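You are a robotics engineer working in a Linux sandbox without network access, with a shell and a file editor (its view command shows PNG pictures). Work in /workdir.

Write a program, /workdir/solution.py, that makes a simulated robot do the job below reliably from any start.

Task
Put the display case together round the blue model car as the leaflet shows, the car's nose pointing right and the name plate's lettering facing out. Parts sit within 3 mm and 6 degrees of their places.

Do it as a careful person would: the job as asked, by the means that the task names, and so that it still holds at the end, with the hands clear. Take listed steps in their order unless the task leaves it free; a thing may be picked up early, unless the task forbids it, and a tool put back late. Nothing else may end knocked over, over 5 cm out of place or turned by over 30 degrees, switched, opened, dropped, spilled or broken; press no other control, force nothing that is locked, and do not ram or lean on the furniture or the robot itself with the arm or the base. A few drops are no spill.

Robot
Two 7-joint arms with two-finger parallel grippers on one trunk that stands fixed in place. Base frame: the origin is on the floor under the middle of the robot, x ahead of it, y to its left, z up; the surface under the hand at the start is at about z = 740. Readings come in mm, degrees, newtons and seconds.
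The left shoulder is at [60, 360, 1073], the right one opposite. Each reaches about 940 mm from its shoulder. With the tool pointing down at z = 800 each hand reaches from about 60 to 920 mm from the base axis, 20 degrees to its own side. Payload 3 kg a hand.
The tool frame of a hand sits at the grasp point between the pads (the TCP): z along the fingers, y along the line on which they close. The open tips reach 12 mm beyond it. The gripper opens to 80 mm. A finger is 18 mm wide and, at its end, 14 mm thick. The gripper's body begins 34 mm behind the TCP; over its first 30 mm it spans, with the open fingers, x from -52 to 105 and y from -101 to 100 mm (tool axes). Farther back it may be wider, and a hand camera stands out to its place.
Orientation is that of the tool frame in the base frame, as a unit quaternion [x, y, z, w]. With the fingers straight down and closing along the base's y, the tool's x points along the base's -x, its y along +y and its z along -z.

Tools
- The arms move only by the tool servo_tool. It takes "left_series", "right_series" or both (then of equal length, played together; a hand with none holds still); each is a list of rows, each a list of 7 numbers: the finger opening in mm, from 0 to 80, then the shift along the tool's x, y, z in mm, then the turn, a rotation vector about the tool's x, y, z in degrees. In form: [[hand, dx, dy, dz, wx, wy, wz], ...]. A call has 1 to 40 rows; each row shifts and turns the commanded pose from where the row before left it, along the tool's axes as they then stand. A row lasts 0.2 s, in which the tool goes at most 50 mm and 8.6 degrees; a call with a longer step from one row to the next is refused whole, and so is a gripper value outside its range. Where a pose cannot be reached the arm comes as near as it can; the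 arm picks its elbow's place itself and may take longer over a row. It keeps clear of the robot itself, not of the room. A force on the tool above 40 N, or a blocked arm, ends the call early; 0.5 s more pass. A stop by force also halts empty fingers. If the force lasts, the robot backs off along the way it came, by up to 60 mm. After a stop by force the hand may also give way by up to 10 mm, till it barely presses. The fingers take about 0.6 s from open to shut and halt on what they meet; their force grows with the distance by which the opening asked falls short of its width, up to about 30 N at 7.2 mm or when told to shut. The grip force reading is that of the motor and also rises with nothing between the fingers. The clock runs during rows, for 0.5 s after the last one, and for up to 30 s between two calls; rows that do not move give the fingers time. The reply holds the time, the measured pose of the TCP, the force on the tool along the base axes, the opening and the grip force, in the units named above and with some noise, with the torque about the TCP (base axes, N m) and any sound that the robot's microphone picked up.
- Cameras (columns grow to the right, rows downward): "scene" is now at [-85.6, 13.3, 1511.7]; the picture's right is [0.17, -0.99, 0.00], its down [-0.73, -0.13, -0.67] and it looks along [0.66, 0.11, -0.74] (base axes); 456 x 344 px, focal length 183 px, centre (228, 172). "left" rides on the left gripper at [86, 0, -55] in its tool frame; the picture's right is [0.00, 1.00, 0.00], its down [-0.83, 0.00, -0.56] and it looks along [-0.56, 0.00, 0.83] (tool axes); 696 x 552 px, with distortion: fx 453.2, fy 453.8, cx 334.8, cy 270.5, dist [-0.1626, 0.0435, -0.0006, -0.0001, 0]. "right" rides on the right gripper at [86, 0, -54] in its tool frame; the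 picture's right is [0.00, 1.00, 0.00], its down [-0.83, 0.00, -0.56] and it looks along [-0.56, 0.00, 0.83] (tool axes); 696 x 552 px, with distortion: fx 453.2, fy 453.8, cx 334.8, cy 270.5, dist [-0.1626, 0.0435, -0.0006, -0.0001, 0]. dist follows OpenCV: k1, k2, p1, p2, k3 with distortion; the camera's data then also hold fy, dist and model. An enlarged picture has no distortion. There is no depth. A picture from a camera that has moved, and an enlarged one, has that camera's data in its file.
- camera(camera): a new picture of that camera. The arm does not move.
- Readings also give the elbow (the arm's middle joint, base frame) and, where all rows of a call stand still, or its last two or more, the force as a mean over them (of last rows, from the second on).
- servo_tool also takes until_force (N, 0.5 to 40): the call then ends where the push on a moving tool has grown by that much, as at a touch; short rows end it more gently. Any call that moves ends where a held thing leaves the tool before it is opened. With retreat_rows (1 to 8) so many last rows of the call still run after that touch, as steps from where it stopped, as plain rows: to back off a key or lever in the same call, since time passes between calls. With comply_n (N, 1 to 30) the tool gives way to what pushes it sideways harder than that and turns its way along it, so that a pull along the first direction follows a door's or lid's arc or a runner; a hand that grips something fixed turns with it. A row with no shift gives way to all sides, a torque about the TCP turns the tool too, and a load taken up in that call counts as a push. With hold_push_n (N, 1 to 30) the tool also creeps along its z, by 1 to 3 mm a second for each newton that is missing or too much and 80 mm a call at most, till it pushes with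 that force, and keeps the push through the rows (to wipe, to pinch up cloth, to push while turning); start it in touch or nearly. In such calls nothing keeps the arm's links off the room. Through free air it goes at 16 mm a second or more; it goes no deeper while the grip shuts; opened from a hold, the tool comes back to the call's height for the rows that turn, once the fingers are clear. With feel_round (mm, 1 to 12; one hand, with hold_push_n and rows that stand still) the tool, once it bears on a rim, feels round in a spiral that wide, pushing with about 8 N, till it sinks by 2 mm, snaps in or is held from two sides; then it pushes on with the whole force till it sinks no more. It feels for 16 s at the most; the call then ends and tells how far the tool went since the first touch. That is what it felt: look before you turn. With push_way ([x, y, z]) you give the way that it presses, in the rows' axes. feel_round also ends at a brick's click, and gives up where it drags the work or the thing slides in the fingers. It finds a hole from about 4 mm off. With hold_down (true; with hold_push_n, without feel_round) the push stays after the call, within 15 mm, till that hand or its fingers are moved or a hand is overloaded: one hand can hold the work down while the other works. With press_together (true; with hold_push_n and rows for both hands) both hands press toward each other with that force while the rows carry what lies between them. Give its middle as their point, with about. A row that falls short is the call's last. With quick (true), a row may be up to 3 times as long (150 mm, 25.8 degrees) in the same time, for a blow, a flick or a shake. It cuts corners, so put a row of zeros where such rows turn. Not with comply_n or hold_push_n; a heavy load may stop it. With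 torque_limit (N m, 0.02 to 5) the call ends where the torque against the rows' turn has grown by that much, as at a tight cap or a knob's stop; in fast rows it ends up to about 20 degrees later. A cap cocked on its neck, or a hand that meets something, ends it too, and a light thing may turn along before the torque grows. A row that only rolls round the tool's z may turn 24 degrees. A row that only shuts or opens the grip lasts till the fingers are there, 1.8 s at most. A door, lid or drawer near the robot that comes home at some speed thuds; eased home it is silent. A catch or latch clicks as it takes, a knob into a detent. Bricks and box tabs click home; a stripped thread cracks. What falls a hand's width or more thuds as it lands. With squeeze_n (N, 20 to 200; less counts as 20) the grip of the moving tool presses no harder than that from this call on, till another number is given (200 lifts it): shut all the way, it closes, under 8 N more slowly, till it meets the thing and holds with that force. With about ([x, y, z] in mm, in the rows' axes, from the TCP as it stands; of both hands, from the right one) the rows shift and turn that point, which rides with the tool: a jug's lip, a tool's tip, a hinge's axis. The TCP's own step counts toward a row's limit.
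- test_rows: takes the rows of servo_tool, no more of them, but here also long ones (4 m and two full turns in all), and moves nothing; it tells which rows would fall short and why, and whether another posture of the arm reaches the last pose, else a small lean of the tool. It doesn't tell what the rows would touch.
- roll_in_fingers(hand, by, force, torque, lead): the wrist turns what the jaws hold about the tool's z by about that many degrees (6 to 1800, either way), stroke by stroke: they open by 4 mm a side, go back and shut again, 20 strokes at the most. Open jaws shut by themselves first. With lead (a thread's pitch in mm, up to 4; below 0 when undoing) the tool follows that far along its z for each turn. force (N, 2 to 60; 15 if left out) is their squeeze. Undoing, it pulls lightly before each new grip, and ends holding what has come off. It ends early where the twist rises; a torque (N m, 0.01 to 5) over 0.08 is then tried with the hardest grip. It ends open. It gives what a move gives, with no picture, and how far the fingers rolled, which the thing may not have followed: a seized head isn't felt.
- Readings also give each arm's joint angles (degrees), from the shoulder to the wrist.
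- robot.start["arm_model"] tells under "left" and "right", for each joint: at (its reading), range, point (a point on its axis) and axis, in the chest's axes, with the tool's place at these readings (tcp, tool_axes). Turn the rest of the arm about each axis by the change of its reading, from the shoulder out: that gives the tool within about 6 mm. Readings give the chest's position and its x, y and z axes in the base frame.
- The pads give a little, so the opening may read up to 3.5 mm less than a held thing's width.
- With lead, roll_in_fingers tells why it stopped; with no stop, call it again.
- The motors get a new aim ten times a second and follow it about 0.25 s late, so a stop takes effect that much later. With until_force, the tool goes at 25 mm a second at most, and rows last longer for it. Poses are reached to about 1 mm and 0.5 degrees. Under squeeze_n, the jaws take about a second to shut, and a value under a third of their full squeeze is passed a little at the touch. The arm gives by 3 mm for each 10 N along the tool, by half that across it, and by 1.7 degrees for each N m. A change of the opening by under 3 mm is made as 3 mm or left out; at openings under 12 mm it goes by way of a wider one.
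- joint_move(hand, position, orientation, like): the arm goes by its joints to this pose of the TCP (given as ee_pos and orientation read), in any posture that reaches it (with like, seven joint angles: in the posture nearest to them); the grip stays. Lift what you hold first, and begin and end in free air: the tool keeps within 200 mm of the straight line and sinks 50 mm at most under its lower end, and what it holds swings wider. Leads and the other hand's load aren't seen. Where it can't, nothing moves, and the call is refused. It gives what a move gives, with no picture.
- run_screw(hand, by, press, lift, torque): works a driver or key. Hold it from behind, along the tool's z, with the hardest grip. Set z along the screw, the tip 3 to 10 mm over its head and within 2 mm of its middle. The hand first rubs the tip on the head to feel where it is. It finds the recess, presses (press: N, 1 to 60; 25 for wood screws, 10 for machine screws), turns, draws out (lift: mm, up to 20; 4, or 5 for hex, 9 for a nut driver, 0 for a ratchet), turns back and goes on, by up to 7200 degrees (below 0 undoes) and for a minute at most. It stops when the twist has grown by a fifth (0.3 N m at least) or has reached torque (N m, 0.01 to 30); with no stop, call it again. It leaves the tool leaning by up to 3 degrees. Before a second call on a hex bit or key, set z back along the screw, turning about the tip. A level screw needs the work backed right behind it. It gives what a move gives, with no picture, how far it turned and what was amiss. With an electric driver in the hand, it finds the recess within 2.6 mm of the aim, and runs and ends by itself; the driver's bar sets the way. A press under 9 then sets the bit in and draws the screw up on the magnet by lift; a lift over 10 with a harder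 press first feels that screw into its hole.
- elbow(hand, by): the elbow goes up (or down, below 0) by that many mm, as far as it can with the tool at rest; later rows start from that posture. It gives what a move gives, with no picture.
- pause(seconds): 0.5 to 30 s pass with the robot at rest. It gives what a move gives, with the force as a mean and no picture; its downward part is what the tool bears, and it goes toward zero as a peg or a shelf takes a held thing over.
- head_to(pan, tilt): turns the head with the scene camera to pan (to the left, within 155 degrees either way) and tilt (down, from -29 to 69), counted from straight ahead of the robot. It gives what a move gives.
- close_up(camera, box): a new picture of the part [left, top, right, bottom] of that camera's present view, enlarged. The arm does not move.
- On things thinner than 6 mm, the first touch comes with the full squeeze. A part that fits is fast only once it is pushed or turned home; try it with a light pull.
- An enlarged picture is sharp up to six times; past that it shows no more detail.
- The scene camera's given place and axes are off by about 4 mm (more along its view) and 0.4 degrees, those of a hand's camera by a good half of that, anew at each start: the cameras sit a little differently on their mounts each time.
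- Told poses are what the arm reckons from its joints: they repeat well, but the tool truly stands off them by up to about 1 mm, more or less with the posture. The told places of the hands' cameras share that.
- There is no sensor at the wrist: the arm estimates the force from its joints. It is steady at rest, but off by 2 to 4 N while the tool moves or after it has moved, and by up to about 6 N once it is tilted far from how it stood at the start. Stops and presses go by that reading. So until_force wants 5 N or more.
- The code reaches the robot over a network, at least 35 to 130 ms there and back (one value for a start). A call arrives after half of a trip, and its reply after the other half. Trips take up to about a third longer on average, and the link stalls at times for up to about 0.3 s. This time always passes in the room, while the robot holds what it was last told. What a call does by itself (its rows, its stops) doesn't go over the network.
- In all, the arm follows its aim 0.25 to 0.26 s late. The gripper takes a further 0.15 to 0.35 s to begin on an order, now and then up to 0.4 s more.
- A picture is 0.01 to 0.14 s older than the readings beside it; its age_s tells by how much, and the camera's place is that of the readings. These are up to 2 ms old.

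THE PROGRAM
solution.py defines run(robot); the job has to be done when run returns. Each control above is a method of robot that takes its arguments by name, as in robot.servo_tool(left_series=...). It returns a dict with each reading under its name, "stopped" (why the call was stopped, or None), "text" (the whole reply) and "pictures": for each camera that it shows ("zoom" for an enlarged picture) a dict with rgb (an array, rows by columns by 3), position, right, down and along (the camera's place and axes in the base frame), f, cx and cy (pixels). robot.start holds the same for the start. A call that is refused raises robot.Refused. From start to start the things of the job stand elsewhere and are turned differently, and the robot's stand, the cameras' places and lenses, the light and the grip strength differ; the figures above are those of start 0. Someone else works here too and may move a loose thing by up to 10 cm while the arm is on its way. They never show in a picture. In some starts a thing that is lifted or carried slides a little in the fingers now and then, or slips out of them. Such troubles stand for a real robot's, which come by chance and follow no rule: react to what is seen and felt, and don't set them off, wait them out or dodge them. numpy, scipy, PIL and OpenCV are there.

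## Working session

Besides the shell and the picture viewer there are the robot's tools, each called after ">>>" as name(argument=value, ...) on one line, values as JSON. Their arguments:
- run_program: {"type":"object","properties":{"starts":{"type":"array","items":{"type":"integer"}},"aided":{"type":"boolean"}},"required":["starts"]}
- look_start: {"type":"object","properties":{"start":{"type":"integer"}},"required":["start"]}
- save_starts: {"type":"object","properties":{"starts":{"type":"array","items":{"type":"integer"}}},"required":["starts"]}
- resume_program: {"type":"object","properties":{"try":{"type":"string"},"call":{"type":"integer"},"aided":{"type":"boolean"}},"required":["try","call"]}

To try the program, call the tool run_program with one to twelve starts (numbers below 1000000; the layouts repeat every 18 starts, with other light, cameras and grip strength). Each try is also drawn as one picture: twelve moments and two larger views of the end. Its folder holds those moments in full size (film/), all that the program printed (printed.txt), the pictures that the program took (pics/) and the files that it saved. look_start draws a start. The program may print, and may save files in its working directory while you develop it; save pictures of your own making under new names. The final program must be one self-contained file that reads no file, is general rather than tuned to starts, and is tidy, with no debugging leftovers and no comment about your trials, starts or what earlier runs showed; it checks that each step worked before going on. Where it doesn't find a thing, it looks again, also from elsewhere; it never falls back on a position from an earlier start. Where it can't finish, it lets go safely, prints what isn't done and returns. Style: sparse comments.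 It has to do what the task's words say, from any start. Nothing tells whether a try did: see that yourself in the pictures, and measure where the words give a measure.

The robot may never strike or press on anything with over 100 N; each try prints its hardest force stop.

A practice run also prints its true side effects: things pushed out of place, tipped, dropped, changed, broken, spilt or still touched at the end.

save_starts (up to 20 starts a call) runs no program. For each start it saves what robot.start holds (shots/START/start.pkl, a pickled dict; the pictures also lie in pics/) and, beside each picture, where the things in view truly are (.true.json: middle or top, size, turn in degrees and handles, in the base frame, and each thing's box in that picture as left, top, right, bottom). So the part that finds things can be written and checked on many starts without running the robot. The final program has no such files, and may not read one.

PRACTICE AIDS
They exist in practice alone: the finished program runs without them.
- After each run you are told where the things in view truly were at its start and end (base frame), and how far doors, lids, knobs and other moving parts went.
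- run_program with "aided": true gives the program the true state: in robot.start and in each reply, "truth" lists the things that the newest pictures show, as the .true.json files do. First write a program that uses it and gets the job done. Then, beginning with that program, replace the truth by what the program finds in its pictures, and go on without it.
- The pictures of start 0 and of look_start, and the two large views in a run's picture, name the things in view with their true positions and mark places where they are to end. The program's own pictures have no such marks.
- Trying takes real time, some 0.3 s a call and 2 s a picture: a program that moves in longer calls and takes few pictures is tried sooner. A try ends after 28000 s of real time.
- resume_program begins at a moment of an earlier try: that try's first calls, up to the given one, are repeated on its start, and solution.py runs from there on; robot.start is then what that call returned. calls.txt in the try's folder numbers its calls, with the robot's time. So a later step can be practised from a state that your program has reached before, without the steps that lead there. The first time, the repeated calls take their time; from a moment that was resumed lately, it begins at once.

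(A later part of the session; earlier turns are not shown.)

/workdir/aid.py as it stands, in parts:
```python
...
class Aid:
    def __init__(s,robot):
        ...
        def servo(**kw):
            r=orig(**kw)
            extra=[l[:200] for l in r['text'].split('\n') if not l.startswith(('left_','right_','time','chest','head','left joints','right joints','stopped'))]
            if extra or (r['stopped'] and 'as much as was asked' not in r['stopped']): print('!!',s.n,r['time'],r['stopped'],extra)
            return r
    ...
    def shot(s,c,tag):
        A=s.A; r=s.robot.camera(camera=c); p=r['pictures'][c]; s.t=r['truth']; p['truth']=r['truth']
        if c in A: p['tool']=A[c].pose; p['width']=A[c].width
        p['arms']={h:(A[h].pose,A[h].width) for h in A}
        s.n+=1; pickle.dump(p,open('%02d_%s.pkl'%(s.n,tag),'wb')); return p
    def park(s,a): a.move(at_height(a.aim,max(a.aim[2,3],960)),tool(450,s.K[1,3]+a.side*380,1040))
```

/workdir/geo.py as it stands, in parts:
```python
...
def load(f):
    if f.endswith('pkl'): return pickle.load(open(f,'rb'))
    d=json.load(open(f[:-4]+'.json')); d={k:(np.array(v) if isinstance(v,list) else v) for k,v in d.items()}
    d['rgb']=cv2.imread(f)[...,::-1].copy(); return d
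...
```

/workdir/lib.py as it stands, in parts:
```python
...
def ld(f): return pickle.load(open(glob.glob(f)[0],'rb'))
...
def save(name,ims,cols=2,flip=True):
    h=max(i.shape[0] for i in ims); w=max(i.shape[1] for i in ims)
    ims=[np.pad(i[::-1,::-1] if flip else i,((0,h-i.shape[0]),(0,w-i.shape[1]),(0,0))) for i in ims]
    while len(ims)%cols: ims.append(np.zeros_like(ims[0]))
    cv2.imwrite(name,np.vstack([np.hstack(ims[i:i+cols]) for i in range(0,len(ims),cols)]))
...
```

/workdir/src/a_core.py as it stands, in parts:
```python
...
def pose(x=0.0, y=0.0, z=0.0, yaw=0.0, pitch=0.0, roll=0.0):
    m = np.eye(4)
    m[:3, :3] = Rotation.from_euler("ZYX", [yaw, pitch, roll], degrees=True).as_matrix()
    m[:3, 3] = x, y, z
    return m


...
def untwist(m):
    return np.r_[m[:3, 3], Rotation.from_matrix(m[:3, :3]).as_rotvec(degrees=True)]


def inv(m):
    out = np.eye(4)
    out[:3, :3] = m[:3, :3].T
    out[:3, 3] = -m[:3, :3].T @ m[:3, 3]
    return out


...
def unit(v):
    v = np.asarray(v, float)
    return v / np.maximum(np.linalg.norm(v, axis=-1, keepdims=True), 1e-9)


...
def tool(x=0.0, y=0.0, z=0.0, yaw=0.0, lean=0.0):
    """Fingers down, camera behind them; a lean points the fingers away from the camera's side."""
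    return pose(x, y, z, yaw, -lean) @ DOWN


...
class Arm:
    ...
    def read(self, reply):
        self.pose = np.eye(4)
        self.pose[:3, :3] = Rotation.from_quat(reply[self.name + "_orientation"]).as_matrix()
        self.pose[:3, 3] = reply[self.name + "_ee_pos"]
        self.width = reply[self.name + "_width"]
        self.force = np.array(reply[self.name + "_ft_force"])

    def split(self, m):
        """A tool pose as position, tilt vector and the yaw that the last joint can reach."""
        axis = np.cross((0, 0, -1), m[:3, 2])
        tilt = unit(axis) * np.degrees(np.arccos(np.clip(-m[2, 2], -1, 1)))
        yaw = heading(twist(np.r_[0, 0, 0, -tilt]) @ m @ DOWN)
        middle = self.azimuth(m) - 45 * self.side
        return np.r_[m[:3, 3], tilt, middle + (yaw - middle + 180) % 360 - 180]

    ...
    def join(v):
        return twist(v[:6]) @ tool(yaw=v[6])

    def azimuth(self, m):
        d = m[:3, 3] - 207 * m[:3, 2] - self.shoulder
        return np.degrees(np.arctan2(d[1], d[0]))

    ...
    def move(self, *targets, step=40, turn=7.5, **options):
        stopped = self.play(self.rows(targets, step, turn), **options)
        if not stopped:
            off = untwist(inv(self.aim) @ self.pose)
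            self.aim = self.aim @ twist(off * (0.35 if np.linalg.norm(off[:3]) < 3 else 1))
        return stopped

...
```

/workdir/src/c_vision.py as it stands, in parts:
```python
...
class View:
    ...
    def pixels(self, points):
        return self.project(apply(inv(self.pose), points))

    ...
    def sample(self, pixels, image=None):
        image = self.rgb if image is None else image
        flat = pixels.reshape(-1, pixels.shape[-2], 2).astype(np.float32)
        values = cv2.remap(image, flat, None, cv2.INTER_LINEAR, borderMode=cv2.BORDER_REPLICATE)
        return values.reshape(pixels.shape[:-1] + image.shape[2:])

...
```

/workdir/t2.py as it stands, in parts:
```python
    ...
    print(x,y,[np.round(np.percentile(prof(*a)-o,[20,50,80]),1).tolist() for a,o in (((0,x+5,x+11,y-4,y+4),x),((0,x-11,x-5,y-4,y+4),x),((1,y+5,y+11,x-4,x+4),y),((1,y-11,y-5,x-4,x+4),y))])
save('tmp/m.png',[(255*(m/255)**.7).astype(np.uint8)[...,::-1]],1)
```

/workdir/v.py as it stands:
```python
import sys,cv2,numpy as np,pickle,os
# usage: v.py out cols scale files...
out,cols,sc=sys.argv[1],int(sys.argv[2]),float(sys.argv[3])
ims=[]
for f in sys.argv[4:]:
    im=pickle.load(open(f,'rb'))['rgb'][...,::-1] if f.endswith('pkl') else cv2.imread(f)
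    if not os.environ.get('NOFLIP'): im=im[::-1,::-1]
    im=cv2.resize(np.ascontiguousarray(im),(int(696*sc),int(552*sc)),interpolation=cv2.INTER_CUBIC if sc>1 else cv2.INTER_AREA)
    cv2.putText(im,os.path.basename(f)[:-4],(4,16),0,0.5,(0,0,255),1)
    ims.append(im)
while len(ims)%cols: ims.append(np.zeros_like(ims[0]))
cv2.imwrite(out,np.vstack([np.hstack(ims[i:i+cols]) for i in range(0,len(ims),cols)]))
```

>>> run_program(starts=[1,5,7,12,16], aided=true)

```text
start 1: the program ran to its end; ended at 84 s after 54 calls; force stops 0; side effects: none; picture: runs/011_start1/film.png
truly, at the start (base frame, mm): slotted corner post middle [615.0, 205.0, 793.0], turned -90.0 degrees; slotted corner post middle [615.0, 155.0, 793.0], turned -90.0 degrees; slotted corner post middle [615.0, 105.0, 793.0], turned -90.0 degrees; slotted corner post middle [615.0, 55.0, 793.0], turned -90.0 degrees; blue model car middle [534.0, -262.0, 769.0], turned -133.0 degrees; long clear pane middle [490.0, -60.0, 784.0], turned 0.0 degrees; long clear pane middle [490.0, -100.0, 784.0], turned 0.0 degrees; short clear pane middle [602.0, 300.0, 784.0], turned 0.0 degrees; short clear pane middle [602.0, 260.0, 784.0], turned 0.0 degrees; clear case lid middle [569.0, 452.0, 766.0], turned 110.0 degrees; name plate middle [500.0, 285.0, 759.0], turned -2.0 degrees; case plinth middle [457.0, 115.0, 765.0], turned -90.0 degrees; display case project board middle [510.0, 105.0, 754.0], turned -90.0 degrees
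truly, at the end (base frame, mm): slotted corner post middle [615.0, 155.0, 793.0], turned -90.0 degrees; blue model car middle [534.0, -262.0, 769.0], turned -133.0 degrees; long clear pane middle [490.0, -60.0, 784.0], turned 0.0 degrees; long clear pane middle [490.0, -100.0, 784.0], turned 0.0 degrees; short clear pane middle [602.0, 300.0, 784.0], turned 0.0 degrees; short clear pane middle [602.0, 260.0, 784.0], turned 0.0 degrees; clear case lid middle [569.0, 452.0, 766.0], turned 110.0 degrees; name plate middle [500.0, 285.0, 759.0], turned -2.0 degrees; case plinth middle [457.0, 115.0, 765.0], turned -90.0 degrees; display case project board middle [510.0, 105.0, 754.0], turned -90.0 degrees; display case leaflet middle [802.0, 25.0, 873.0], turned -90.0 degrees
!! 14 52.1 stopped in row 13 (right hand): the arm was blocked (forearm on something outside); the commanded pose is now the measured one ['the right forearm leant on something, up to 45 N', 'stops so far: 1']
!! 14 54.0 stopped in row 3 (right hand): the arm was blocked (forearm on something outside); the commanded pose is now the measured one ['the right forearm leant on something, up to 50 N', 'hardest press of base, trunk or arm so far: 47 N', 'stops so far: 2']
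!! 15 55.7 None ['hardest press of base, trunk or arm so far: 47 N', 'stops so far: 2']
!! 16 58.0 None ['hardest press of base, trunk or arm so far: 47 N', 'stops so far: 2']
!! 17 61.6 None ['hardest press of base, trunk or arm so far: 47 N', 'stops so far: 2']
!! 18 63.3 None ['hardest press of base, trunk or arm so far: 47 N', 'stops so far: 2']
!! 19 65.3 None ['hardest press of base, trunk or arm so far: 47 N', 'stops so far: 2']
!! 20 68.9 None ['hardest press of base, trunk or arm so far: 47 N', 'stops so far: 2']
!! 21 75.0 None ['hardest press of base, trunk or arm so far: 47 N', 'stops so far: 2']
!! 22 76.9 None ['hardest press of base, trunk or arm so far: 47 N', 'stops so far: 2']
!! 23 80.5 None ['hardest press of base, trunk or arm so far: 47 N', 'stops so far: 2']
!! 24 84.1 None ['hardest press of base, trunk or arm so far: 47 N', 'stops so far: 2']

start 5: the program ran to its end; ended at 88 s after 54 calls; force stops 0; side effects: none; picture: runs/011_start5/film.png
truly, at the start (base frame, mm): slotted corner post middle [815.0, 205.0, 793.0], turned -90.0 degrees; slotted corner post middle [815.0, 155.0, 793.0], turned -90.0 degrees; slotted corner post middle [815.0, 105.0, 793.0], turned -90.0 degrees; slotted corner post middle [815.0, 55.0, 793.0], turned -90.0 degrees; blue model car middle [724.0, -248.0, 769.0], turned 126.0 degrees; long clear pane middle [690.0, -60.0, 784.0], turned 0.0 degrees; long clear pane middle [690.0, -100.0, 784.0], turned 0.0 degrees; short clear pane middle [802.0, 300.0, 784.0], turned 0.0 degrees; short clear pane middle [802.0, 260.0, 784.0], turned 0.0 degrees; clear case lid middle [641.0, 467.0, 766.0], turned 103.0 degrees; name plate middle [640.0, 283.0, 759.0], turned 0.0 degrees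; case plinth middle [657.0, 115.0, 765.0], turned -90.0 degrees; display case project board middle [710.0, 105.0, 754.0], turned -90.0 degrees
truly, at the end (base frame, mm): blue model car middle [724.0, -248.0, 769.0], turned 126.0 degrees; long clear pane middle [690.0, -60.0, 784.0], turned 0.0 degrees; long clear pane middle [690.0, -100.0, 784.0], turned 0.0 degrees; clear case lid middle [641.0, 467.0, 766.0], turned 103.0 degrees; name plate middle [640.0, 283.0, 759.0], turned 0.0 degrees; case plinth middle [657.0, 115.0, 765.0], turned -90.0 degrees; display case project board middle [710.0, 105.0, 754.0], turned -90.0 degrees; display case leaflet middle [1000.0, 62.0, 873.0], turned -93.0 degrees

start 7: the program ran to its end; ended at 88 s after 54 calls; force stops 0; side effects: none; picture: runs/011_start7/film.png
truly, at the start (base frame, mm): slotted corner post middle [615.0, 205.0, 793.0], turned -90.0 degrees; slotted corner post middle [615.0, 155.0, 793.0], turned -90.0 degrees; slotted corner post middle [615.0, 105.0, 793.0], turned -90.0 degrees; slotted corner post middle [615.0, 55.0, 793.0], turned -90.0 degrees; blue model car middle [471.0, -256.0, 769.0], turned 47.0 degrees; long clear pane middle [490.0, -60.0, 784.0], turned 0.0 degrees; long clear pane middle [490.0, -100.0, 784.0], turned 0.0 degrees; short clear pane middle [602.0, 300.0, 784.0], turned 0.0 degrees; short clear pane middle [602.0, 260.0, 784.0], turned 0.0 degrees; clear case lid middle [486.0, 481.0, 765.0], turned 144.0 degrees; name plate middle [440.0, 283.0, 759.0], turned 0.0 degrees; case plinth middle [457.0, 115.0, 765.0], turned -90.0 degrees; display case project board middle [510.0, 105.0, 754.0], turned -90.0 degrees; display case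 leaflet middle [826.0, 168.0, 873.0], turned -101.0 degrees
truly, at the end (base frame, mm): slotted corner post middle [615.0, 205.0, 793.0], turned -90.0 degrees; slotted corner post middle [615.0, 155.0, 793.0], turned -90.0 degrees; slotted corner post middle [615.0, 105.0, 793.0], turned -90.0 degrees; slotted corner post middle [615.0, 55.0, 793.0], turned -90.0 degrees; blue model car middle [471.0, -256.0, 769.0], turned 47.0 degrees; long clear pane middle [490.0, -60.0, 784.0], turned 0.0 degrees; long clear pane middle [490.0, -100.0, 784.0], turned 0.0 degrees; clear case lid middle [486.0, 481.0, 765.0], turned 144.0 degrees; name plate middle [440.0, 283.0, 759.0], turned 0.0 degrees; case plinth middle [457.0, 115.0, 765.0], turned -90.0 degrees; display case project board middle [510.0, 105.0, 754.0], turned -90.0 degrees; display case leaflet middle [826.0, 168.0, 873.0], turned -101.0 degrees
!! 14 54.8 stopped in row 13 (right hand): the arm was blocked (forearm on something outside); the commanded pose is now the measured one ['the right forearm leant on something, up to 24 N', 'stops so far: 1']
!! 14 56.8 stopped in row 3 (right hand): the arm was blocked; the commanded pose is now the measured one ['the right forearm leant on something, up to 50 N', 'hardest press of base, trunk or arm so far: 46 N', 'stops so far: 2']
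!! 15 58.6 None ['hardest press of base, trunk or arm so far: 46 N', 'stops so far: 2']
!! 16 60.8 None ['hardest press of base, trunk or arm so far: 46 N', 'stops so far: 2']
!! 17 64.5 None ['hardest press of base, trunk or arm so far: 46 N', 'stops so far: 2']
!! 18 66.3 None ['hardest press of base, trunk or arm so far: 46 N', 'stops so far: 2']
!! 19 68.7 None ['hardest press of base, trunk or arm so far: 46 N', 'stops so far: 2']
!! 20 72.5 None ['hardest press of base, trunk or arm so far: 46 N', 'stops so far: 2']
!! 21 78.7 None ['hardest press of base, trunk or arm so far: 46 N', 'stops so far: 2']
!! 22 80.5 None ['hardest press of base, trunk or arm so far: 46 N', 'stops so far: 2']
!! 23 84.2 None ['hardest press of base, trunk or arm so far: 46 N', 'stops so far: 2']
!! 24 88.0 None ['hardest press of base, trunk or arm so far: 46 N', 'stops so far: 2']

start 12: the program ran to its end; ended at 84 s after 54 calls; force stops 0; side effects: none; picture: runs/011_start12/film.png
truly, at the start (base frame, mm): slotted corner post middle [715.0, 105.0, 793.0], turned -90.0 degrees; slotted corner post middle [715.0, 55.0, 793.0], turned -90.0 degrees; slotted corner post middle [715.0, 5.0, 793.0], turned -90.0 degrees; slotted corner post middle [715.0, -45.0, 793.0], turned -90.0 degrees; blue model car middle [529.0, -310.0, 774.0], turned -146.0 degrees; long clear pane middle [590.0, -160.0, 784.0], turned 0.0 degrees; long clear pane middle [590.0, -200.0, 784.0], turned 0.0 degrees; short clear pane middle [702.0, 200.0, 784.0], turned 0.0 degrees; short clear pane middle [702.0, 160.0, 784.0], turned 0.0 degrees; clear case lid middle [616.0, 379.0, 765.0], turned 9.0 degrees; name plate middle [465.0, 238.0, 759.0], turned -176.0 degrees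; case plinth middle [557.0, 15.0, 765.0], turned -90.0 degrees; display case project board middle [610.0, 5.0, 754.0], turned -90.0 degrees; display case leaflet middle [922.0, -38.0, 873.0], turned -96.0 degrees
truly, at the end (base frame, mm): slotted corner post middle [715.0, 105.0, 793.0], turned -90.0 degrees; slotted corner post middle [715.0, 55.0, 793.0], turned -90.0 degrees; slotted corner post middle [715.0, 5.0, 793.0], turned -90.0 degrees; slotted corner post middle [715.0, -45.0, 793.0], turned -90.0 degrees; blue model car middle [529.0, -310.0, 774.0], turned -146.0 degrees; long clear pane middle [590.0, -160.0, 784.0], turned 0.0 degrees; long clear pane middle [590.0, -200.0, 784.0], turned 0.0 degrees; short clear pane middle [702.0, 200.0, 784.0], turned 0.0 degrees; short clear pane middle [702.0, 160.0, 784.0], turned 0.0 degrees; clear case lid middle [616.0, 379.0, 765.0], turned 9.0 degrees; name plate middle [465.0, 238.0, 759.0], turned -176.0 degrees; case plinth middle [557.0, 15.0, 765.0], turned -90.0 degrees; display case project board middle [610.0, 5.0, 754.0], turned -90.0 degrees

start 16: the program ran to its end; ended at 87 s after 54 calls; force stops 0; side effects: none; picture: runs/011_start16/film.png
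truly, at the start (base frame, mm): slotted corner post middle [665.0, 205.0, 793.0], turned -90.0 degrees; slotted corner post middle [665.0, 155.0, 793.0], turned -90.0 degrees; slotted corner post middle [665.0, 105.0, 793.0], turned -90.0 degrees; slotted corner post middle [665.0, 55.0, 793.0], turned -90.0 degrees; blue model car middle [606.0, -237.0, 769.0], turned -95.0 degrees; long clear pane middle [540.0, -60.0, 784.0], turned 0.0 degrees; long clear pane middle [540.0, -100.0, 784.0], turned 0.0 degrees; short clear pane middle [652.0, 300.0, 784.0], turned 0.0 degrees; short clear pane middle [652.0, 260.0, 784.0], turned 0.0 degrees; clear case lid middle [450.0, 438.0, 765.0], turned -10.0 degrees; name plate middle [383.0, 224.0, 746.0], turned 85.0 degrees; case plinth middle [507.0, 115.0, 765.0], turned -90.0 degrees; display case project board middle [560.0, 105.0, 754.0], turned -90.0 degrees; display case leaflet middle [867.0, 197.0, 873.0], turned -87.0 degrees
truly, at the end (base frame, mm): slotted corner post middle [665.0, 155.0, 793.0], turned -90.0 degrees; blue model car middle [606.0, -237.0, 769.0], turned -95.0 degrees; long clear pane middle [540.0, -60.0, 784.0], turned 0.0 degrees; long clear pane middle [540.0, -100.0, 784.0], turned 0.0 degrees; clear case lid middle [450.0, 438.0, 765.0], turned -10.0 degrees; name plate middle [383.0, 224.0, 746.0], turned 85.0 degrees; case plinth middle [507.0, 115.0, 765.0], turned -90.0 degrees; display case project board middle [560.0, 105.0, 754.0], turned -90.0 degrees
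```

```bash
cd /workdir; sed -n 24,40p runs/011_start1/calls.txt | cut -c1-260; ls runs/011_start1 runs/011_start1/film; python3 - <<'EOF'
import pickle,numpy as np
s=pickle.load(open('shots/1/start.pkl','rb'))
print(s.keys()); 
import pprint
for h in ('left','right'):
    m=s['arm_model'][h]; print(h); print(m if not isinstance(m,dict) else '\n'.join(f'{k}: {v}' for k,v in m.items()))
EOF
```

```text
24 41.0 s servo_tool
25 41.1 s camera
26 44.3 s servo_tool
27 44.3 s camera
28 46.3 s servo_tool
29 46.4 s camera
30 47.9 s servo_tool
31 48.0 s camera
32 52.1 s servo_tool
33 54.0 s servo_tool
34 54.1 s camera
35 55.7 s servo_tool
36 55.7 s camera
37 58.0 s servo_tool
38 58.1 s camera
39 61.6 s servo_tool
40 61.7 s camera
runs/011_start1:
01_call.pkl
02_call.pkl
03_call.pkl
04_call.pkl
05_leanl.pkl
06_leanl.pkl
07_highl.pkl
08_calr.pkl
09_calr.pkl
10_calr.pkl
11_calr.pkl
12_leanr.pkl
13_leanr.pkl
14_highr.pkl
15_overR.pkl
16_overL.pkl
17_lid.pkl
18_lid.pkl
19_lid.pkl
20_plate.pkl
21_plate.pkl
22_plate.pkl
23_car.pkl
24_car.pkl
25_car.pkl
calls.txt
film
film.png
pics
printed.txt
solution.py

runs/011_start1/film:
00_0s.png
01_9s.png
02_20s.png
03_28s.png
04_35s.png
05_41s.png
06_52s.png
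07_58s.png
08_63s.png
09_69s.png
10_81s.png
11_84s.png
dict_keys(['stopped', 'text', 'time', 'left_ee_pos', 'left_orientation', 'left_ft_force', 'left_torque', 'left_width', 'left_gripper_force', 'left_joint angles', 'left_elbow', 'right_ee_pos', 'right_orientation', 'right_ft_force', 'right_torque', 'right_width', 'right_gripper_force', 'right_joint angles', 'right_elbow', 'chest position', 'chest axes', 'head pan, tilt', 'pictures', 'arm_model'])
left
at: [0.87, -16.7, 4.33, 148.75, 1.6, 48.01, 3.83]
range: [[-164.0, 164.0], [-99.0, 99.0], [-164.0, 164.0], [6.0, 174.0], [-164.0, 164.0], [-33.0, 179.0], [-209.0, 119.0]]
point: [[60.0, 360.0, 0.0], [60.0, 360.0, 0.0], [-30.8, 361.4, 302.7], [47.9, 354.0, 326.3], [387.2, 328.4, 130.2], [387.2, 328.4, 130.2], [474.8, 322.5, 23.0]]
axis: [[0.0, 0.0, -1.0], [0.0152, 0.9999, 0.0], [0.2873, -0.0044, -0.9578], [0.0874, 0.9959, 0.0217], [-0.7405, 0.0504, 0.6702], [0.0688, 0.9976, 0.001], [0.0016, -0.0011, 1.0]]
slides: [False, False, False, False, False, False, False]
tcp: [474.7, 322.6, -77.0]
tool_axes: [[-1.0, 0.0019, 0.0016], [0.0019, 1.0, 0.0011], [-0.0016, 0.0011, -1.0]]
right
at: [30.99, -14.82, 9.51, 136.3, 2.87, 58.4, 38.7]
range: [[-164.0, 164.0], [-99.0, 99.0], [-164.0, 164.0], [6.0, 174.0], [-164.0, 164.0], [-33.0, 179.0], [-209.0, 119.0]]
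point: [[60.0, -360.0, 0.0], [60.0, -360.0, 0.0], [-9.3, -401.6, 305.5], [51.1, -349.4, 326.3], [337.4, -114.8, 195.0], [337.4, -114.8, 195.0], [406.0, -59.8, 87.9]]
axis: [[0.0, 0.0, 1.0], [-0.5149, 0.8573, 0.0], [-0.2193, -0.1317, 0.9667], [-0.6448, 0.7632, -0.0423], [0.6644, 0.5323, -0.5246], [-0.625, 0.7806, 0.0004], [-0.0008, -0.0002, -1.0]]
slides: [False, False, False, False, False, False, False]
tcp: [406.0, -59.9, -12.1]
tool_axes: [[-1.0, 0.0002, 0.0008], [0.0002, 1.0, -0.0002], [-0.0008, -0.0002, -1.0]]
```

View /workdir/runs/011_start1/film.png

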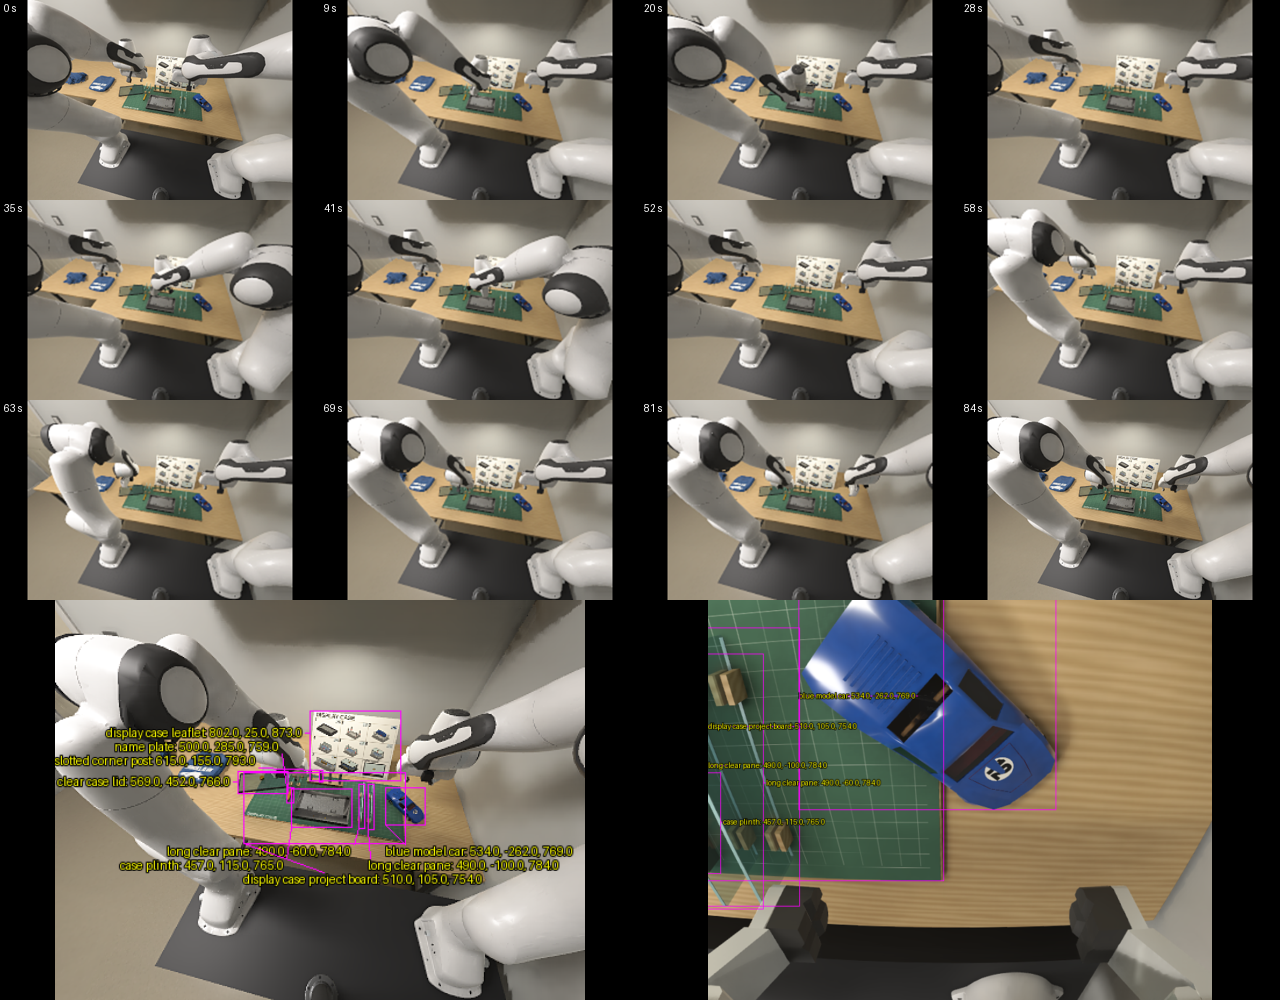

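```bash
cd /workdir; cat > t3.py <<'EOF'
from lib import *
ims=[]
for s in (0,1,2,3,5,12):
    st=ld(f'shots/{s}/start.pkl'); p=st['pictures']['scene']; v=View(p)
    import json
    c=[t for t in json.load(open(f'shots/{s}/pics/000_scene.true.json'))['things'] if 'plinth' in t['name']][0]['centre']
    res=.33
    xs=np.arange(600,-600,-1/res); ys=np.arange(900,-900,-1/res); X,Y=np.meshgrid(xs,ys,indexing='ij')
    uv=v.pixels(np.stack([X+c[0],Y+c[1],0*X+740],-1)); im=v.sample(uv).astype(np.uint8)[...,::-1].copy()
    for y in range(-800,801,200): cv2.putText(im,'|'+str(y),(int((900-y)*res),12),0,.35,(0,0,255))
    for x in range(-400,601,200): cv2.putText(im,'_'+str(x),(0,int((600-x)*res)),0,.35,(0,0,255))
    cv2.putText(im,f'{s} {c[:2]}',(200,380),0,.5,(0,255,255)); ims.append(im)
save('tmp/m.png',ims,3,False)
EOF
python3 t3.py;  python3 v.py tmp/m2.png 3 0.6 runs/011_start{1,5,12}/15_*.pkl
```

```text
(no output)
```

View /workdir/tmp/m.png

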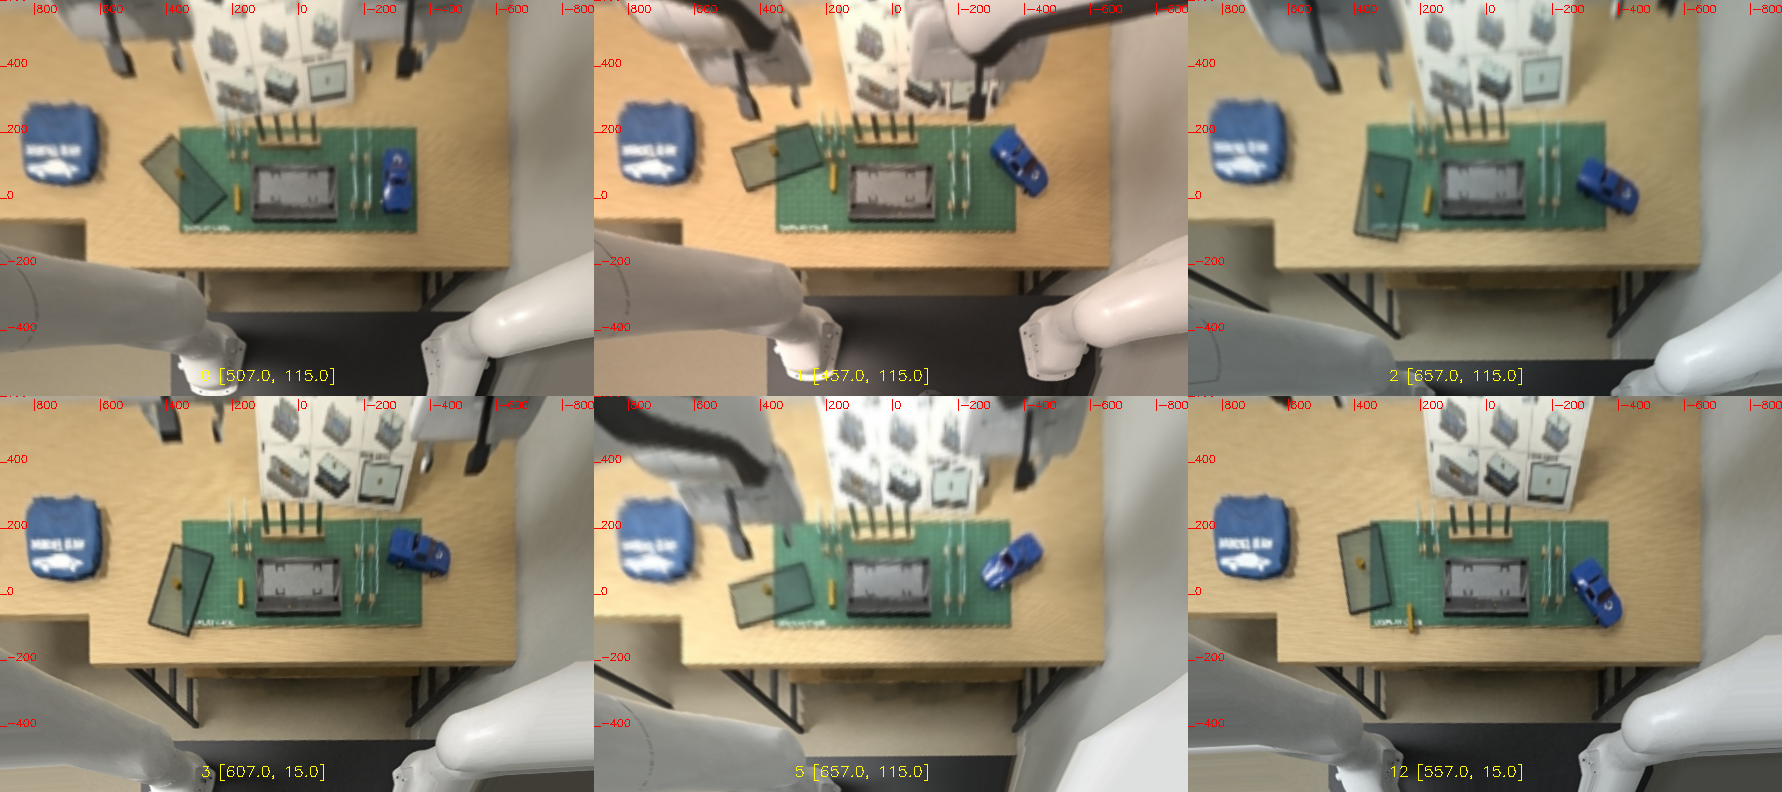

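View /workdir/tmp/m2.png

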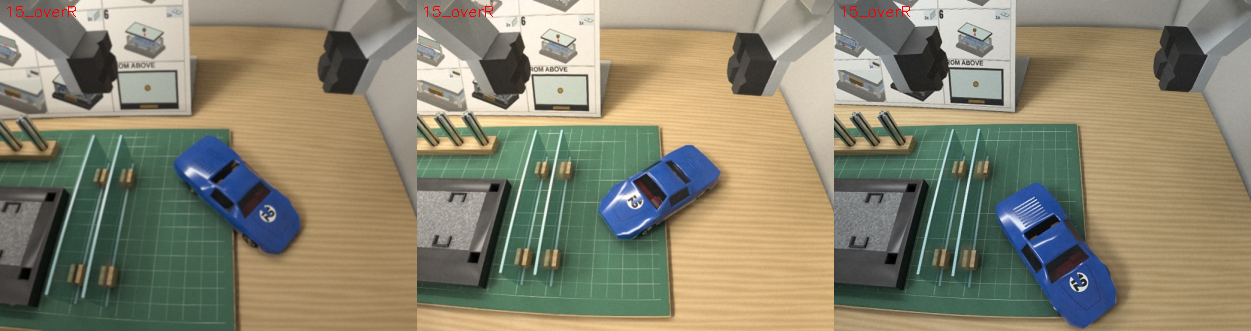

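```bash
cd /workdir
cat > e.py <<'EOF'
def run(robot):
    S=Aid(robot); K=S.K; L,R=S.A['left'],S.A['right']
    last={}
    orig=robot.servo_tool
    def servo(**kw):
        r=orig(**kw); last['r']=r; return r
    robot.servo_tool=servo
    def sw(a,r):
        e=np.array(r[a.name+'_elbow'])-a.shoulder; w=unit(a.pose[:3,3]-207*a.pose[:3,2]-a.shoulder)
        out=unit(np.cross((0,0,1),w))*a.side; up=np.cross(w,out)*a.side
        return np.degrees(np.arctan2(e@out,e@up))
    def rep(a,tag,r=None):
        r=r or last['r']; print(tag,a.pose[:3,3],np.array(r[a.name+'_elbow']),'sw %.0f'%sw(a,r),np.array(r[a.name+'_joint angles']).round())
    a=R
    rep(a,'start',robot.start)
    S.park(L); S.park(R); rep(a,'park')
    for yaw in (-120,-60,0,60):
        a.move(K@tool(-10,0,160,a.side*yaw)); rep(a,'yaw')
    a.move(K@tool(-10,0,160,0,20)); rep(a,'lean')
    a.move(K@tool(-50,0,220,0)); rep(a,'high')
    for by in (30,100):
        r=robot.elbow(hand='right',by=by); b=a.pose; a.read(r); rep(a,'elbow',r); print(r['time'],r['stopped'],untwist(inv(b)@a.pose),[l for l in r['text'].split('\n') if not l.startswith(('left_','right_','time','chest','head'))])
    a.move(K@tool(-50,-100,220,0)); rep(a,'m')
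    S.park(R); rep(a,'park')
    R.move(K@tool(-50,-320,290)); rep(a,'over')
    for yaw in (-100,0,90,180):
        R.move(K@tool(0,-380,160,yaw)); rep(a,'car')
    R.move(K@tool(0,0,160,90)); rep(a,'car')
    R.move(K@tool(0,-380,160,0)); rep(a,'car')
EOF
cat src/a_core.py aid.py e.py > solution.py
```

```text
(no output)
```

>>> run_program(starts=[1], aided=true)

```text
start 1: the program ran to its end; ended at 52 s after 19 calls; force stops 0; side effects: none; picture: runs/012_start1/film.png
truly, at the start (base frame, mm): slotted corner post middle [615.0, 205.0, 793.0], turned -90.0 degrees; slotted corner post middle [615.0, 155.0, 793.0], turned -90.0 degrees; slotted corner post middle [615.0, 105.0, 793.0], turned -90.0 degrees; slotted corner post middle [615.0, 55.0, 793.0], turned -90.0 degrees; blue model car middle [534.0, -262.0, 769.0], turned -133.0 degrees; long clear pane middle [490.0, -60.0, 784.0], turned 0.0 degrees; long clear pane middle [490.0, -100.0, 784.0], turned 0.0 degrees; short clear pane middle [602.0, 300.0, 784.0], turned 0.0 degrees; short clear pane middle [602.0, 260.0, 784.0], turned 0.0 degrees; clear case lid middle [569.0, 452.0, 766.0], turned 110.0 degrees; name plate middle [500.0, 285.0, 759.0], turned -2.0 degrees; case plinth middle [457.0, 115.0, 765.0], turned -90.0 degrees; display case project board middle [510.0, 105.0, 754.0], turned -90.0 degrees
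truly, at the end (base frame, mm): slotted corner post middle [615.0, 205.0, 793.0], turned -90.0 degrees; slotted corner post middle [615.0, 155.0, 793.0], turned -90.0 degrees; slotted corner post middle [615.0, 105.0, 793.0], turned -90.0 degrees; slotted corner post middle [615.0, 55.0, 793.0], turned -90.0 degrees; blue model car middle [534.0, -262.0, 769.0], turned -133.0 degrees; long clear pane middle [490.0, -60.0, 784.0], turned 0.0 degrees; long clear pane middle [490.0, -100.0, 784.0], turned 0.0 degrees; short clear pane middle [602.0, 300.0, 784.0], turned 0.0 degrees; short clear pane middle [602.0, 260.0, 784.0], turned 0.0 degrees; clear case lid middle [569.0, 452.0, 766.0], turned 110.0 degrees; name plate middle [500.0, 285.0, 759.0], turned -2.0 degrees; case plinth middle [457.0, 115.0, 765.0], turned -90.0 degrees; display case project board middle [510.0, 105.0, 754.0], turned -90.0 degrees; folded blue t-shirt middle [610.0, 803.0, 771.0], turned -89.0 degrees
 sw 2 [ 20. -24.  -6. 148.  -3.  56.  16.]
yaw [447.1 115.2 930.8] [ 190.  -223.2 1339.1] sw 3 [ 43.  21.   8. 112.  -4.  47. -67.]
yaw [447.1 115.1 931.1] [ 180.  -215.1 1339.8] sw 0 [ 50.  21.   1. 112.  -0.  47.  -9.]
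yaw [447.1 114.9 931.5] [ 169.  -207.1 1340.1] sw -3 [ 57.  20.  -7. 113.   3.  47.  49.]
yaw [446.7 114.6 931.1] [ 156.1 -195.9 1338.9] sw -7 [ 67.  21. -17. 113.   8.  47. 105.]
lean [447.  115.1 931.4] [ 144.  -208.  1349.9] sw -3 [ 69.  18. -17. 122. -22.  31.  72.]
high [407.  115.2 992.2] [ 138.9 -237.9 1366.1] sw -2 [ 62.  12.  -9. 116.   2.  53.  52.]
elbow [407.4 115.3 991.9] [ 139.  -236.9 1365.1] sw -2 [ 62.  12.  -9. 115.   2.  53.  52.]
22.8 None [-0.4  0.1  0.3  0.1  0.2 -0. ] ['right hand out of reach, approached as far as the arm can: row 1']
elbow [407.5 115.3 991.9] [ 139.  -236.9 1365.1] sw -2 [ 62.  12.  -9. 115.   2.  53.  52.]
23.6 None [-0.1  0.  -0.  -0.1  0.  -0. ] ['right hand out of reach, approached as far as the arm can: row 1']
m [407.3  14.9 991.8] [ 115.  -302.  1389.9] sw 0 [ 58.  -0. -11. 132.   0.  49.  47.]
!! 0 28.6 stopped in row 11 (right hand): the arm was blocked (forearm on something outside); the commanded pose is now the measured one ['the right forearm leant on something, up to 19 N', 'stops so far: 1']
park [ 445.  -234.2 1033. ] [  36.1 -420.9 1393.1] sw 9 [ 40. -24. -22. 148. -10.  55.  26.]
!! 0 29.9 stopped in row 4 (right hand): the arm was blocked (forearm on something outside); the commanded pose is now the measured one ['the right forearm leant on something, up to 13 N', 'stops so far: 2']
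over [ 419.2 -214.7 1052.4] [  16.1 -433.  1388.2] sw 9 [ 41. -28. -18. 149. -10.  59.  30.]
!! 0 33.7 None ['the right forearm leant on something, up to 5 N', 'stops so far: 2']
car [ 457.8 -265.3  931.6] [  88.  -360.9 1397.9] sw 1 [ 21. -10.  -8. 154.  -2.  37. 115.]
!! 0 37.5 None ['stops so far: 2']
car [ 457.5 -265.4  931.3] [  90.9 -373.9 1397.9] sw 4 [ 33. -10. -21. 153.  -6.  37.  18.]
!! 0 41.0 None ['stops so far: 2']
car [ 457.5 -265.   931.7] [  93.1 -385.1 1396.9] sw 6 [ 42. -11. -29. 154.  -9.  37. -70.]
!! 0 44.6 None ['stops so far: 2']
car [ 457.4 -265.   932.1] [  97.2 -406.  1394.1] sw 10 [  55.  -14.  -44.  153.  -16.   37. -155.]
!! 0 48.2 None ['stops so far: 2']
car [457.9 114.8 931.1] [ 144.8 -180.1 1332.1] sw -12 [ 76.  24. -28. 111.  15.  49. -50.]
!! 0 51.8 None ['stops so far: 2']
car [ 457.1 -265.9  931.4] [  99.1 -413.  1393.1] sw 11 [ 59. -14. -48. 153. -17.  38.  26.]
```

```bash
cd /workdir; cat > e.py <<'EOF'
def run(robot):
    S=Aid(robot); K=S.K; L,R=S.A['left'],S.A['right']
    R.move(K@tool(0,0,200))
    for pan,tilt in ((-45,10),(-90,10),(-130,10),(0,0),(60,10),(120,10)):
        robot.head_to(pan=pan,tilt=tilt); S.shot('scene','head')
EOF
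cat src/a_core.py aid.py e.py > solution.py
```

```text
(no output)
```

>>> run_program(starts=[1], aided=true)

```text
start 1: the program ran to its end; ended at 13 s after 13 calls; force stops 0; side effects: none; picture: runs/013_start1/film.png
truly, at the start (base frame, mm): slotted corner post middle [615.0, 205.0, 793.0], turned -90.0 degrees; slotted corner post middle [615.0, 155.0, 793.0], turned -90.0 degrees; slotted corner post middle [615.0, 105.0, 793.0], turned -90.0 degrees; slotted corner post middle [615.0, 55.0, 793.0], turned -90.0 degrees; blue model car middle [534.0, -262.0, 769.0], turned -133.0 degrees; long clear pane middle [490.0, -60.0, 784.0], turned 0.0 degrees; long clear pane middle [490.0, -100.0, 784.0], turned 0.0 degrees; short clear pane middle [602.0, 300.0, 784.0], turned 0.0 degrees; short clear pane middle [602.0, 260.0, 784.0], turned 0.0 degrees; clear case lid middle [569.0, 452.0, 766.0], turned 110.0 degrees; name plate middle [500.0, 285.0, 759.0], turned -2.0 degrees; case plinth middle [457.0, 115.0, 765.0], turned -90.0 degrees; display case project board middle [510.0, 105.0, 754.0], turned -90.0 degrees
truly, at the end (base frame, mm): slotted corner post middle [615.0, 205.0, 793.0], turned -90.0 degrees; slotted corner post middle [615.0, 155.0, 793.0], turned -90.0 degrees; slotted corner post middle [615.0, 105.0, 793.0], turned -90.0 degrees; slotted corner post middle [615.0, 55.0, 793.0], turned -90.0 degrees; blue model car middle [534.0, -262.0, 769.0], turned -133.0 degrees; long clear pane middle [490.0, -60.0, 784.0], turned 0.0 degrees; long clear pane middle [490.0, -100.0, 784.0], turned 0.0 degrees; short clear pane middle [602.0, 300.0, 784.0], turned 0.0 degrees; short clear pane middle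 [602.0, 260.0, 784.0], turned 0.0 degrees; clear case lid middle [569.0, 452.0, 766.0], turned 110.0 degrees; name plate middle [500.0, 285.0, 759.0], turned -2.0 degrees; case plinth middle [457.0, 115.0, 765.0], turned -90.0 degrees; display case project board middle [510.0, 105.0, 754.0], turned -90.0 degrees; display case leaflet middle [802.0, 25.0, 873.0], turned -90.0 degrees
```

```bash
cd /workdir; NOFLIP=1 python3 v.py tmp/m.png 3 0.8 runs/013_start1/0*.pkl
```

```text
(no output)
```

View /workdir/tmp/m.png

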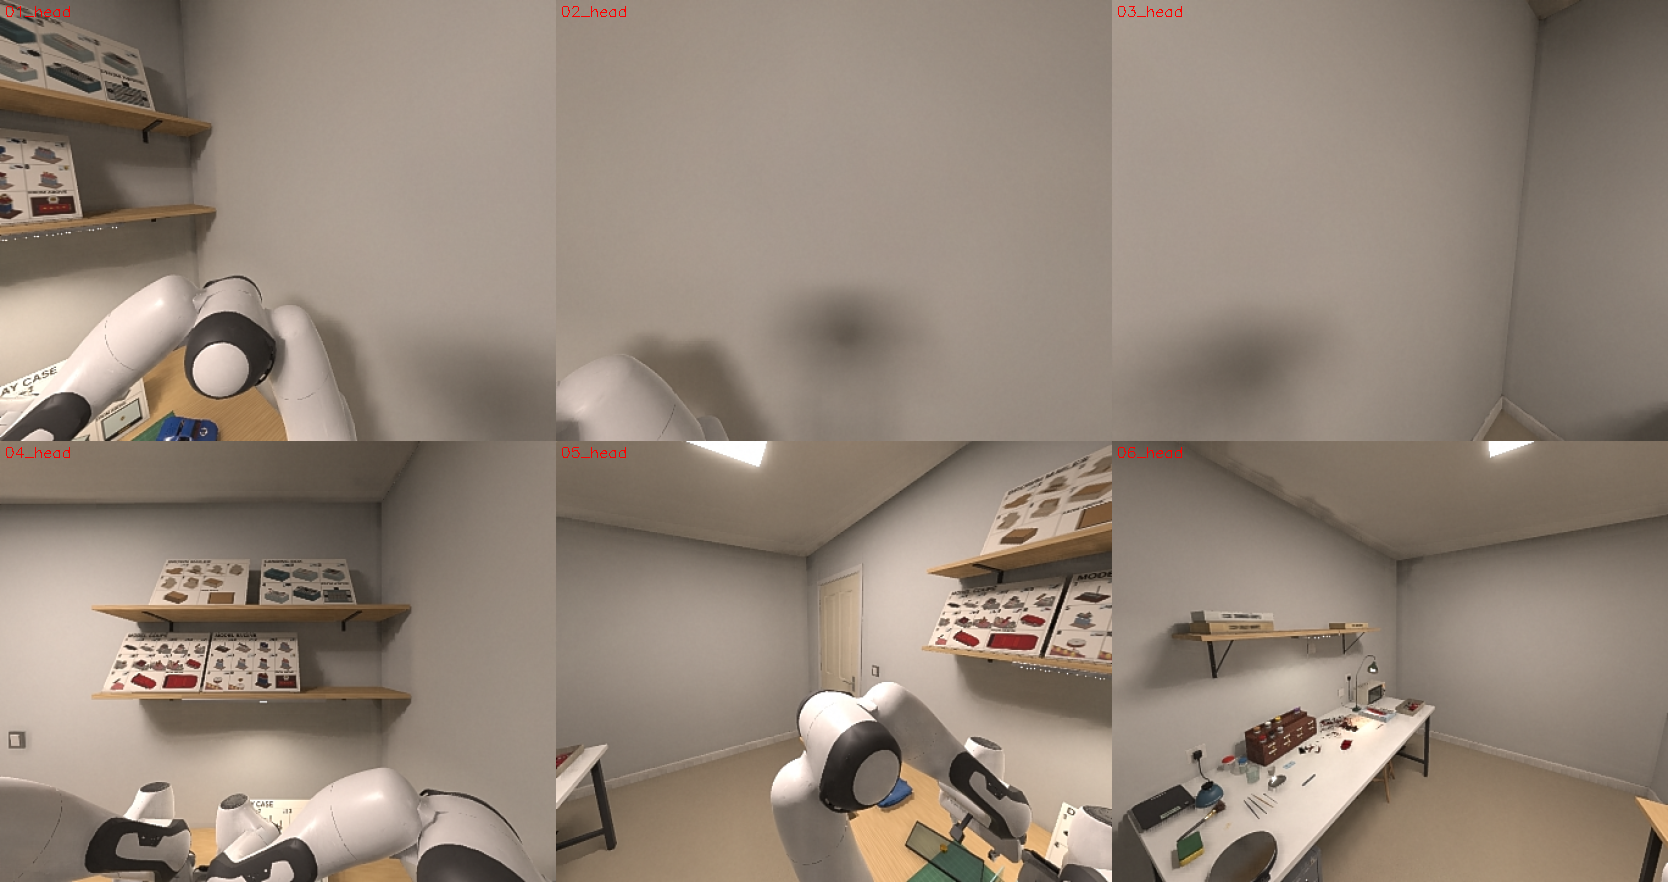

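```bash
cd /workdir; python3 - <<'EOF'
s=open('aid.py').read()
s=s.replace("'left joints','right joints','stopped'))]","'left joints','right joints','stopped','stops so far','hardest press'))]")
open('aid.py','w').write(s)
EOF
cat > e.py <<'EOF'
def run(robot):
    S=Aid(robot); K=S.K; L,R=S.A['left'],S.A['right']
    last={}
    orig=robot.servo_tool
    def servo(**kw):
        r=orig(**kw); last['r']=r; return r
    robot.servo_tool=servo
    def sw(a,r):
        e=np.array(r[a.name+'_elbow'])-a.shoulder; w=unit(a.pose[:3,3]-207*a.pose[:3,2]-a.shoulder)
        out=unit(np.cross((0,0,1),w))*a.side; up=np.cross(w,out)*a.side
        return np.degrees(np.arctan2(e@out,e@up))
    def rep(a,tag,r=None):
        r=r or last['r']; print(tag,a.pose[:3,3].round(),np.array(r[a.name+'_elbow']).round(),'sw %.0f'%sw(a,r),np.array(r[a.name+'_joint angles']).round())
    a=R
    S.park(L)
    for yaw in (0,-60,120,0):
        a.move(K@tool(-10,0,160,yaw)); rep(a,'yaw')
    a.move(K@tool(-10,-200,160,0)); rep(a,'m')
    a.move(K@tool(-10,-300,160,150)); rep(a,'m')
    r=robot.elbow(hand='right',by=10); b=a.pose; a.read(r); rep(a,'elbow',r); print(r['time'],untwist(inv(b)@a.pose))
    def jm(like):
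        b=a.pose
        r=robot.joint_move(hand='right',position=a.aim[:3,3].tolist(),orientation=Rotation.from_matrix(a.aim[:3,:3]).as_quat().tolist(),like=like); a.read(r); rep(a,'jm',r); print(r['time'],r['stopped'],untwist(inv(a.aim)@a.pose)); last['r']=r
    j=list(r['right_joint angles']); az=a.azimuth(a.aim)
    jm([az,j[1],0,j[3],0,j[5],j[6]])
    j=list(last['r']['right_joint angles'])
    jm([az-40,j[1],40,j[3],15,j[5],j[6]])
    for m in (K@tool(-10,-300,160,0),K@tool(-50,-320,290),K@tool(0,-380,160,-100),K@tool(0,-380,160,180),K@tool(0,0,160,90),K@tool(0,-380,160,0),K@tool(0,0,160,90),K@tool(0,-200,160,0),K@tool(0,-380,260,0)):
        R.move(m); rep(a,'m')
EOF
cat src/a_core.py aid.py e.py > solution.py
```

```text
(no output)
```

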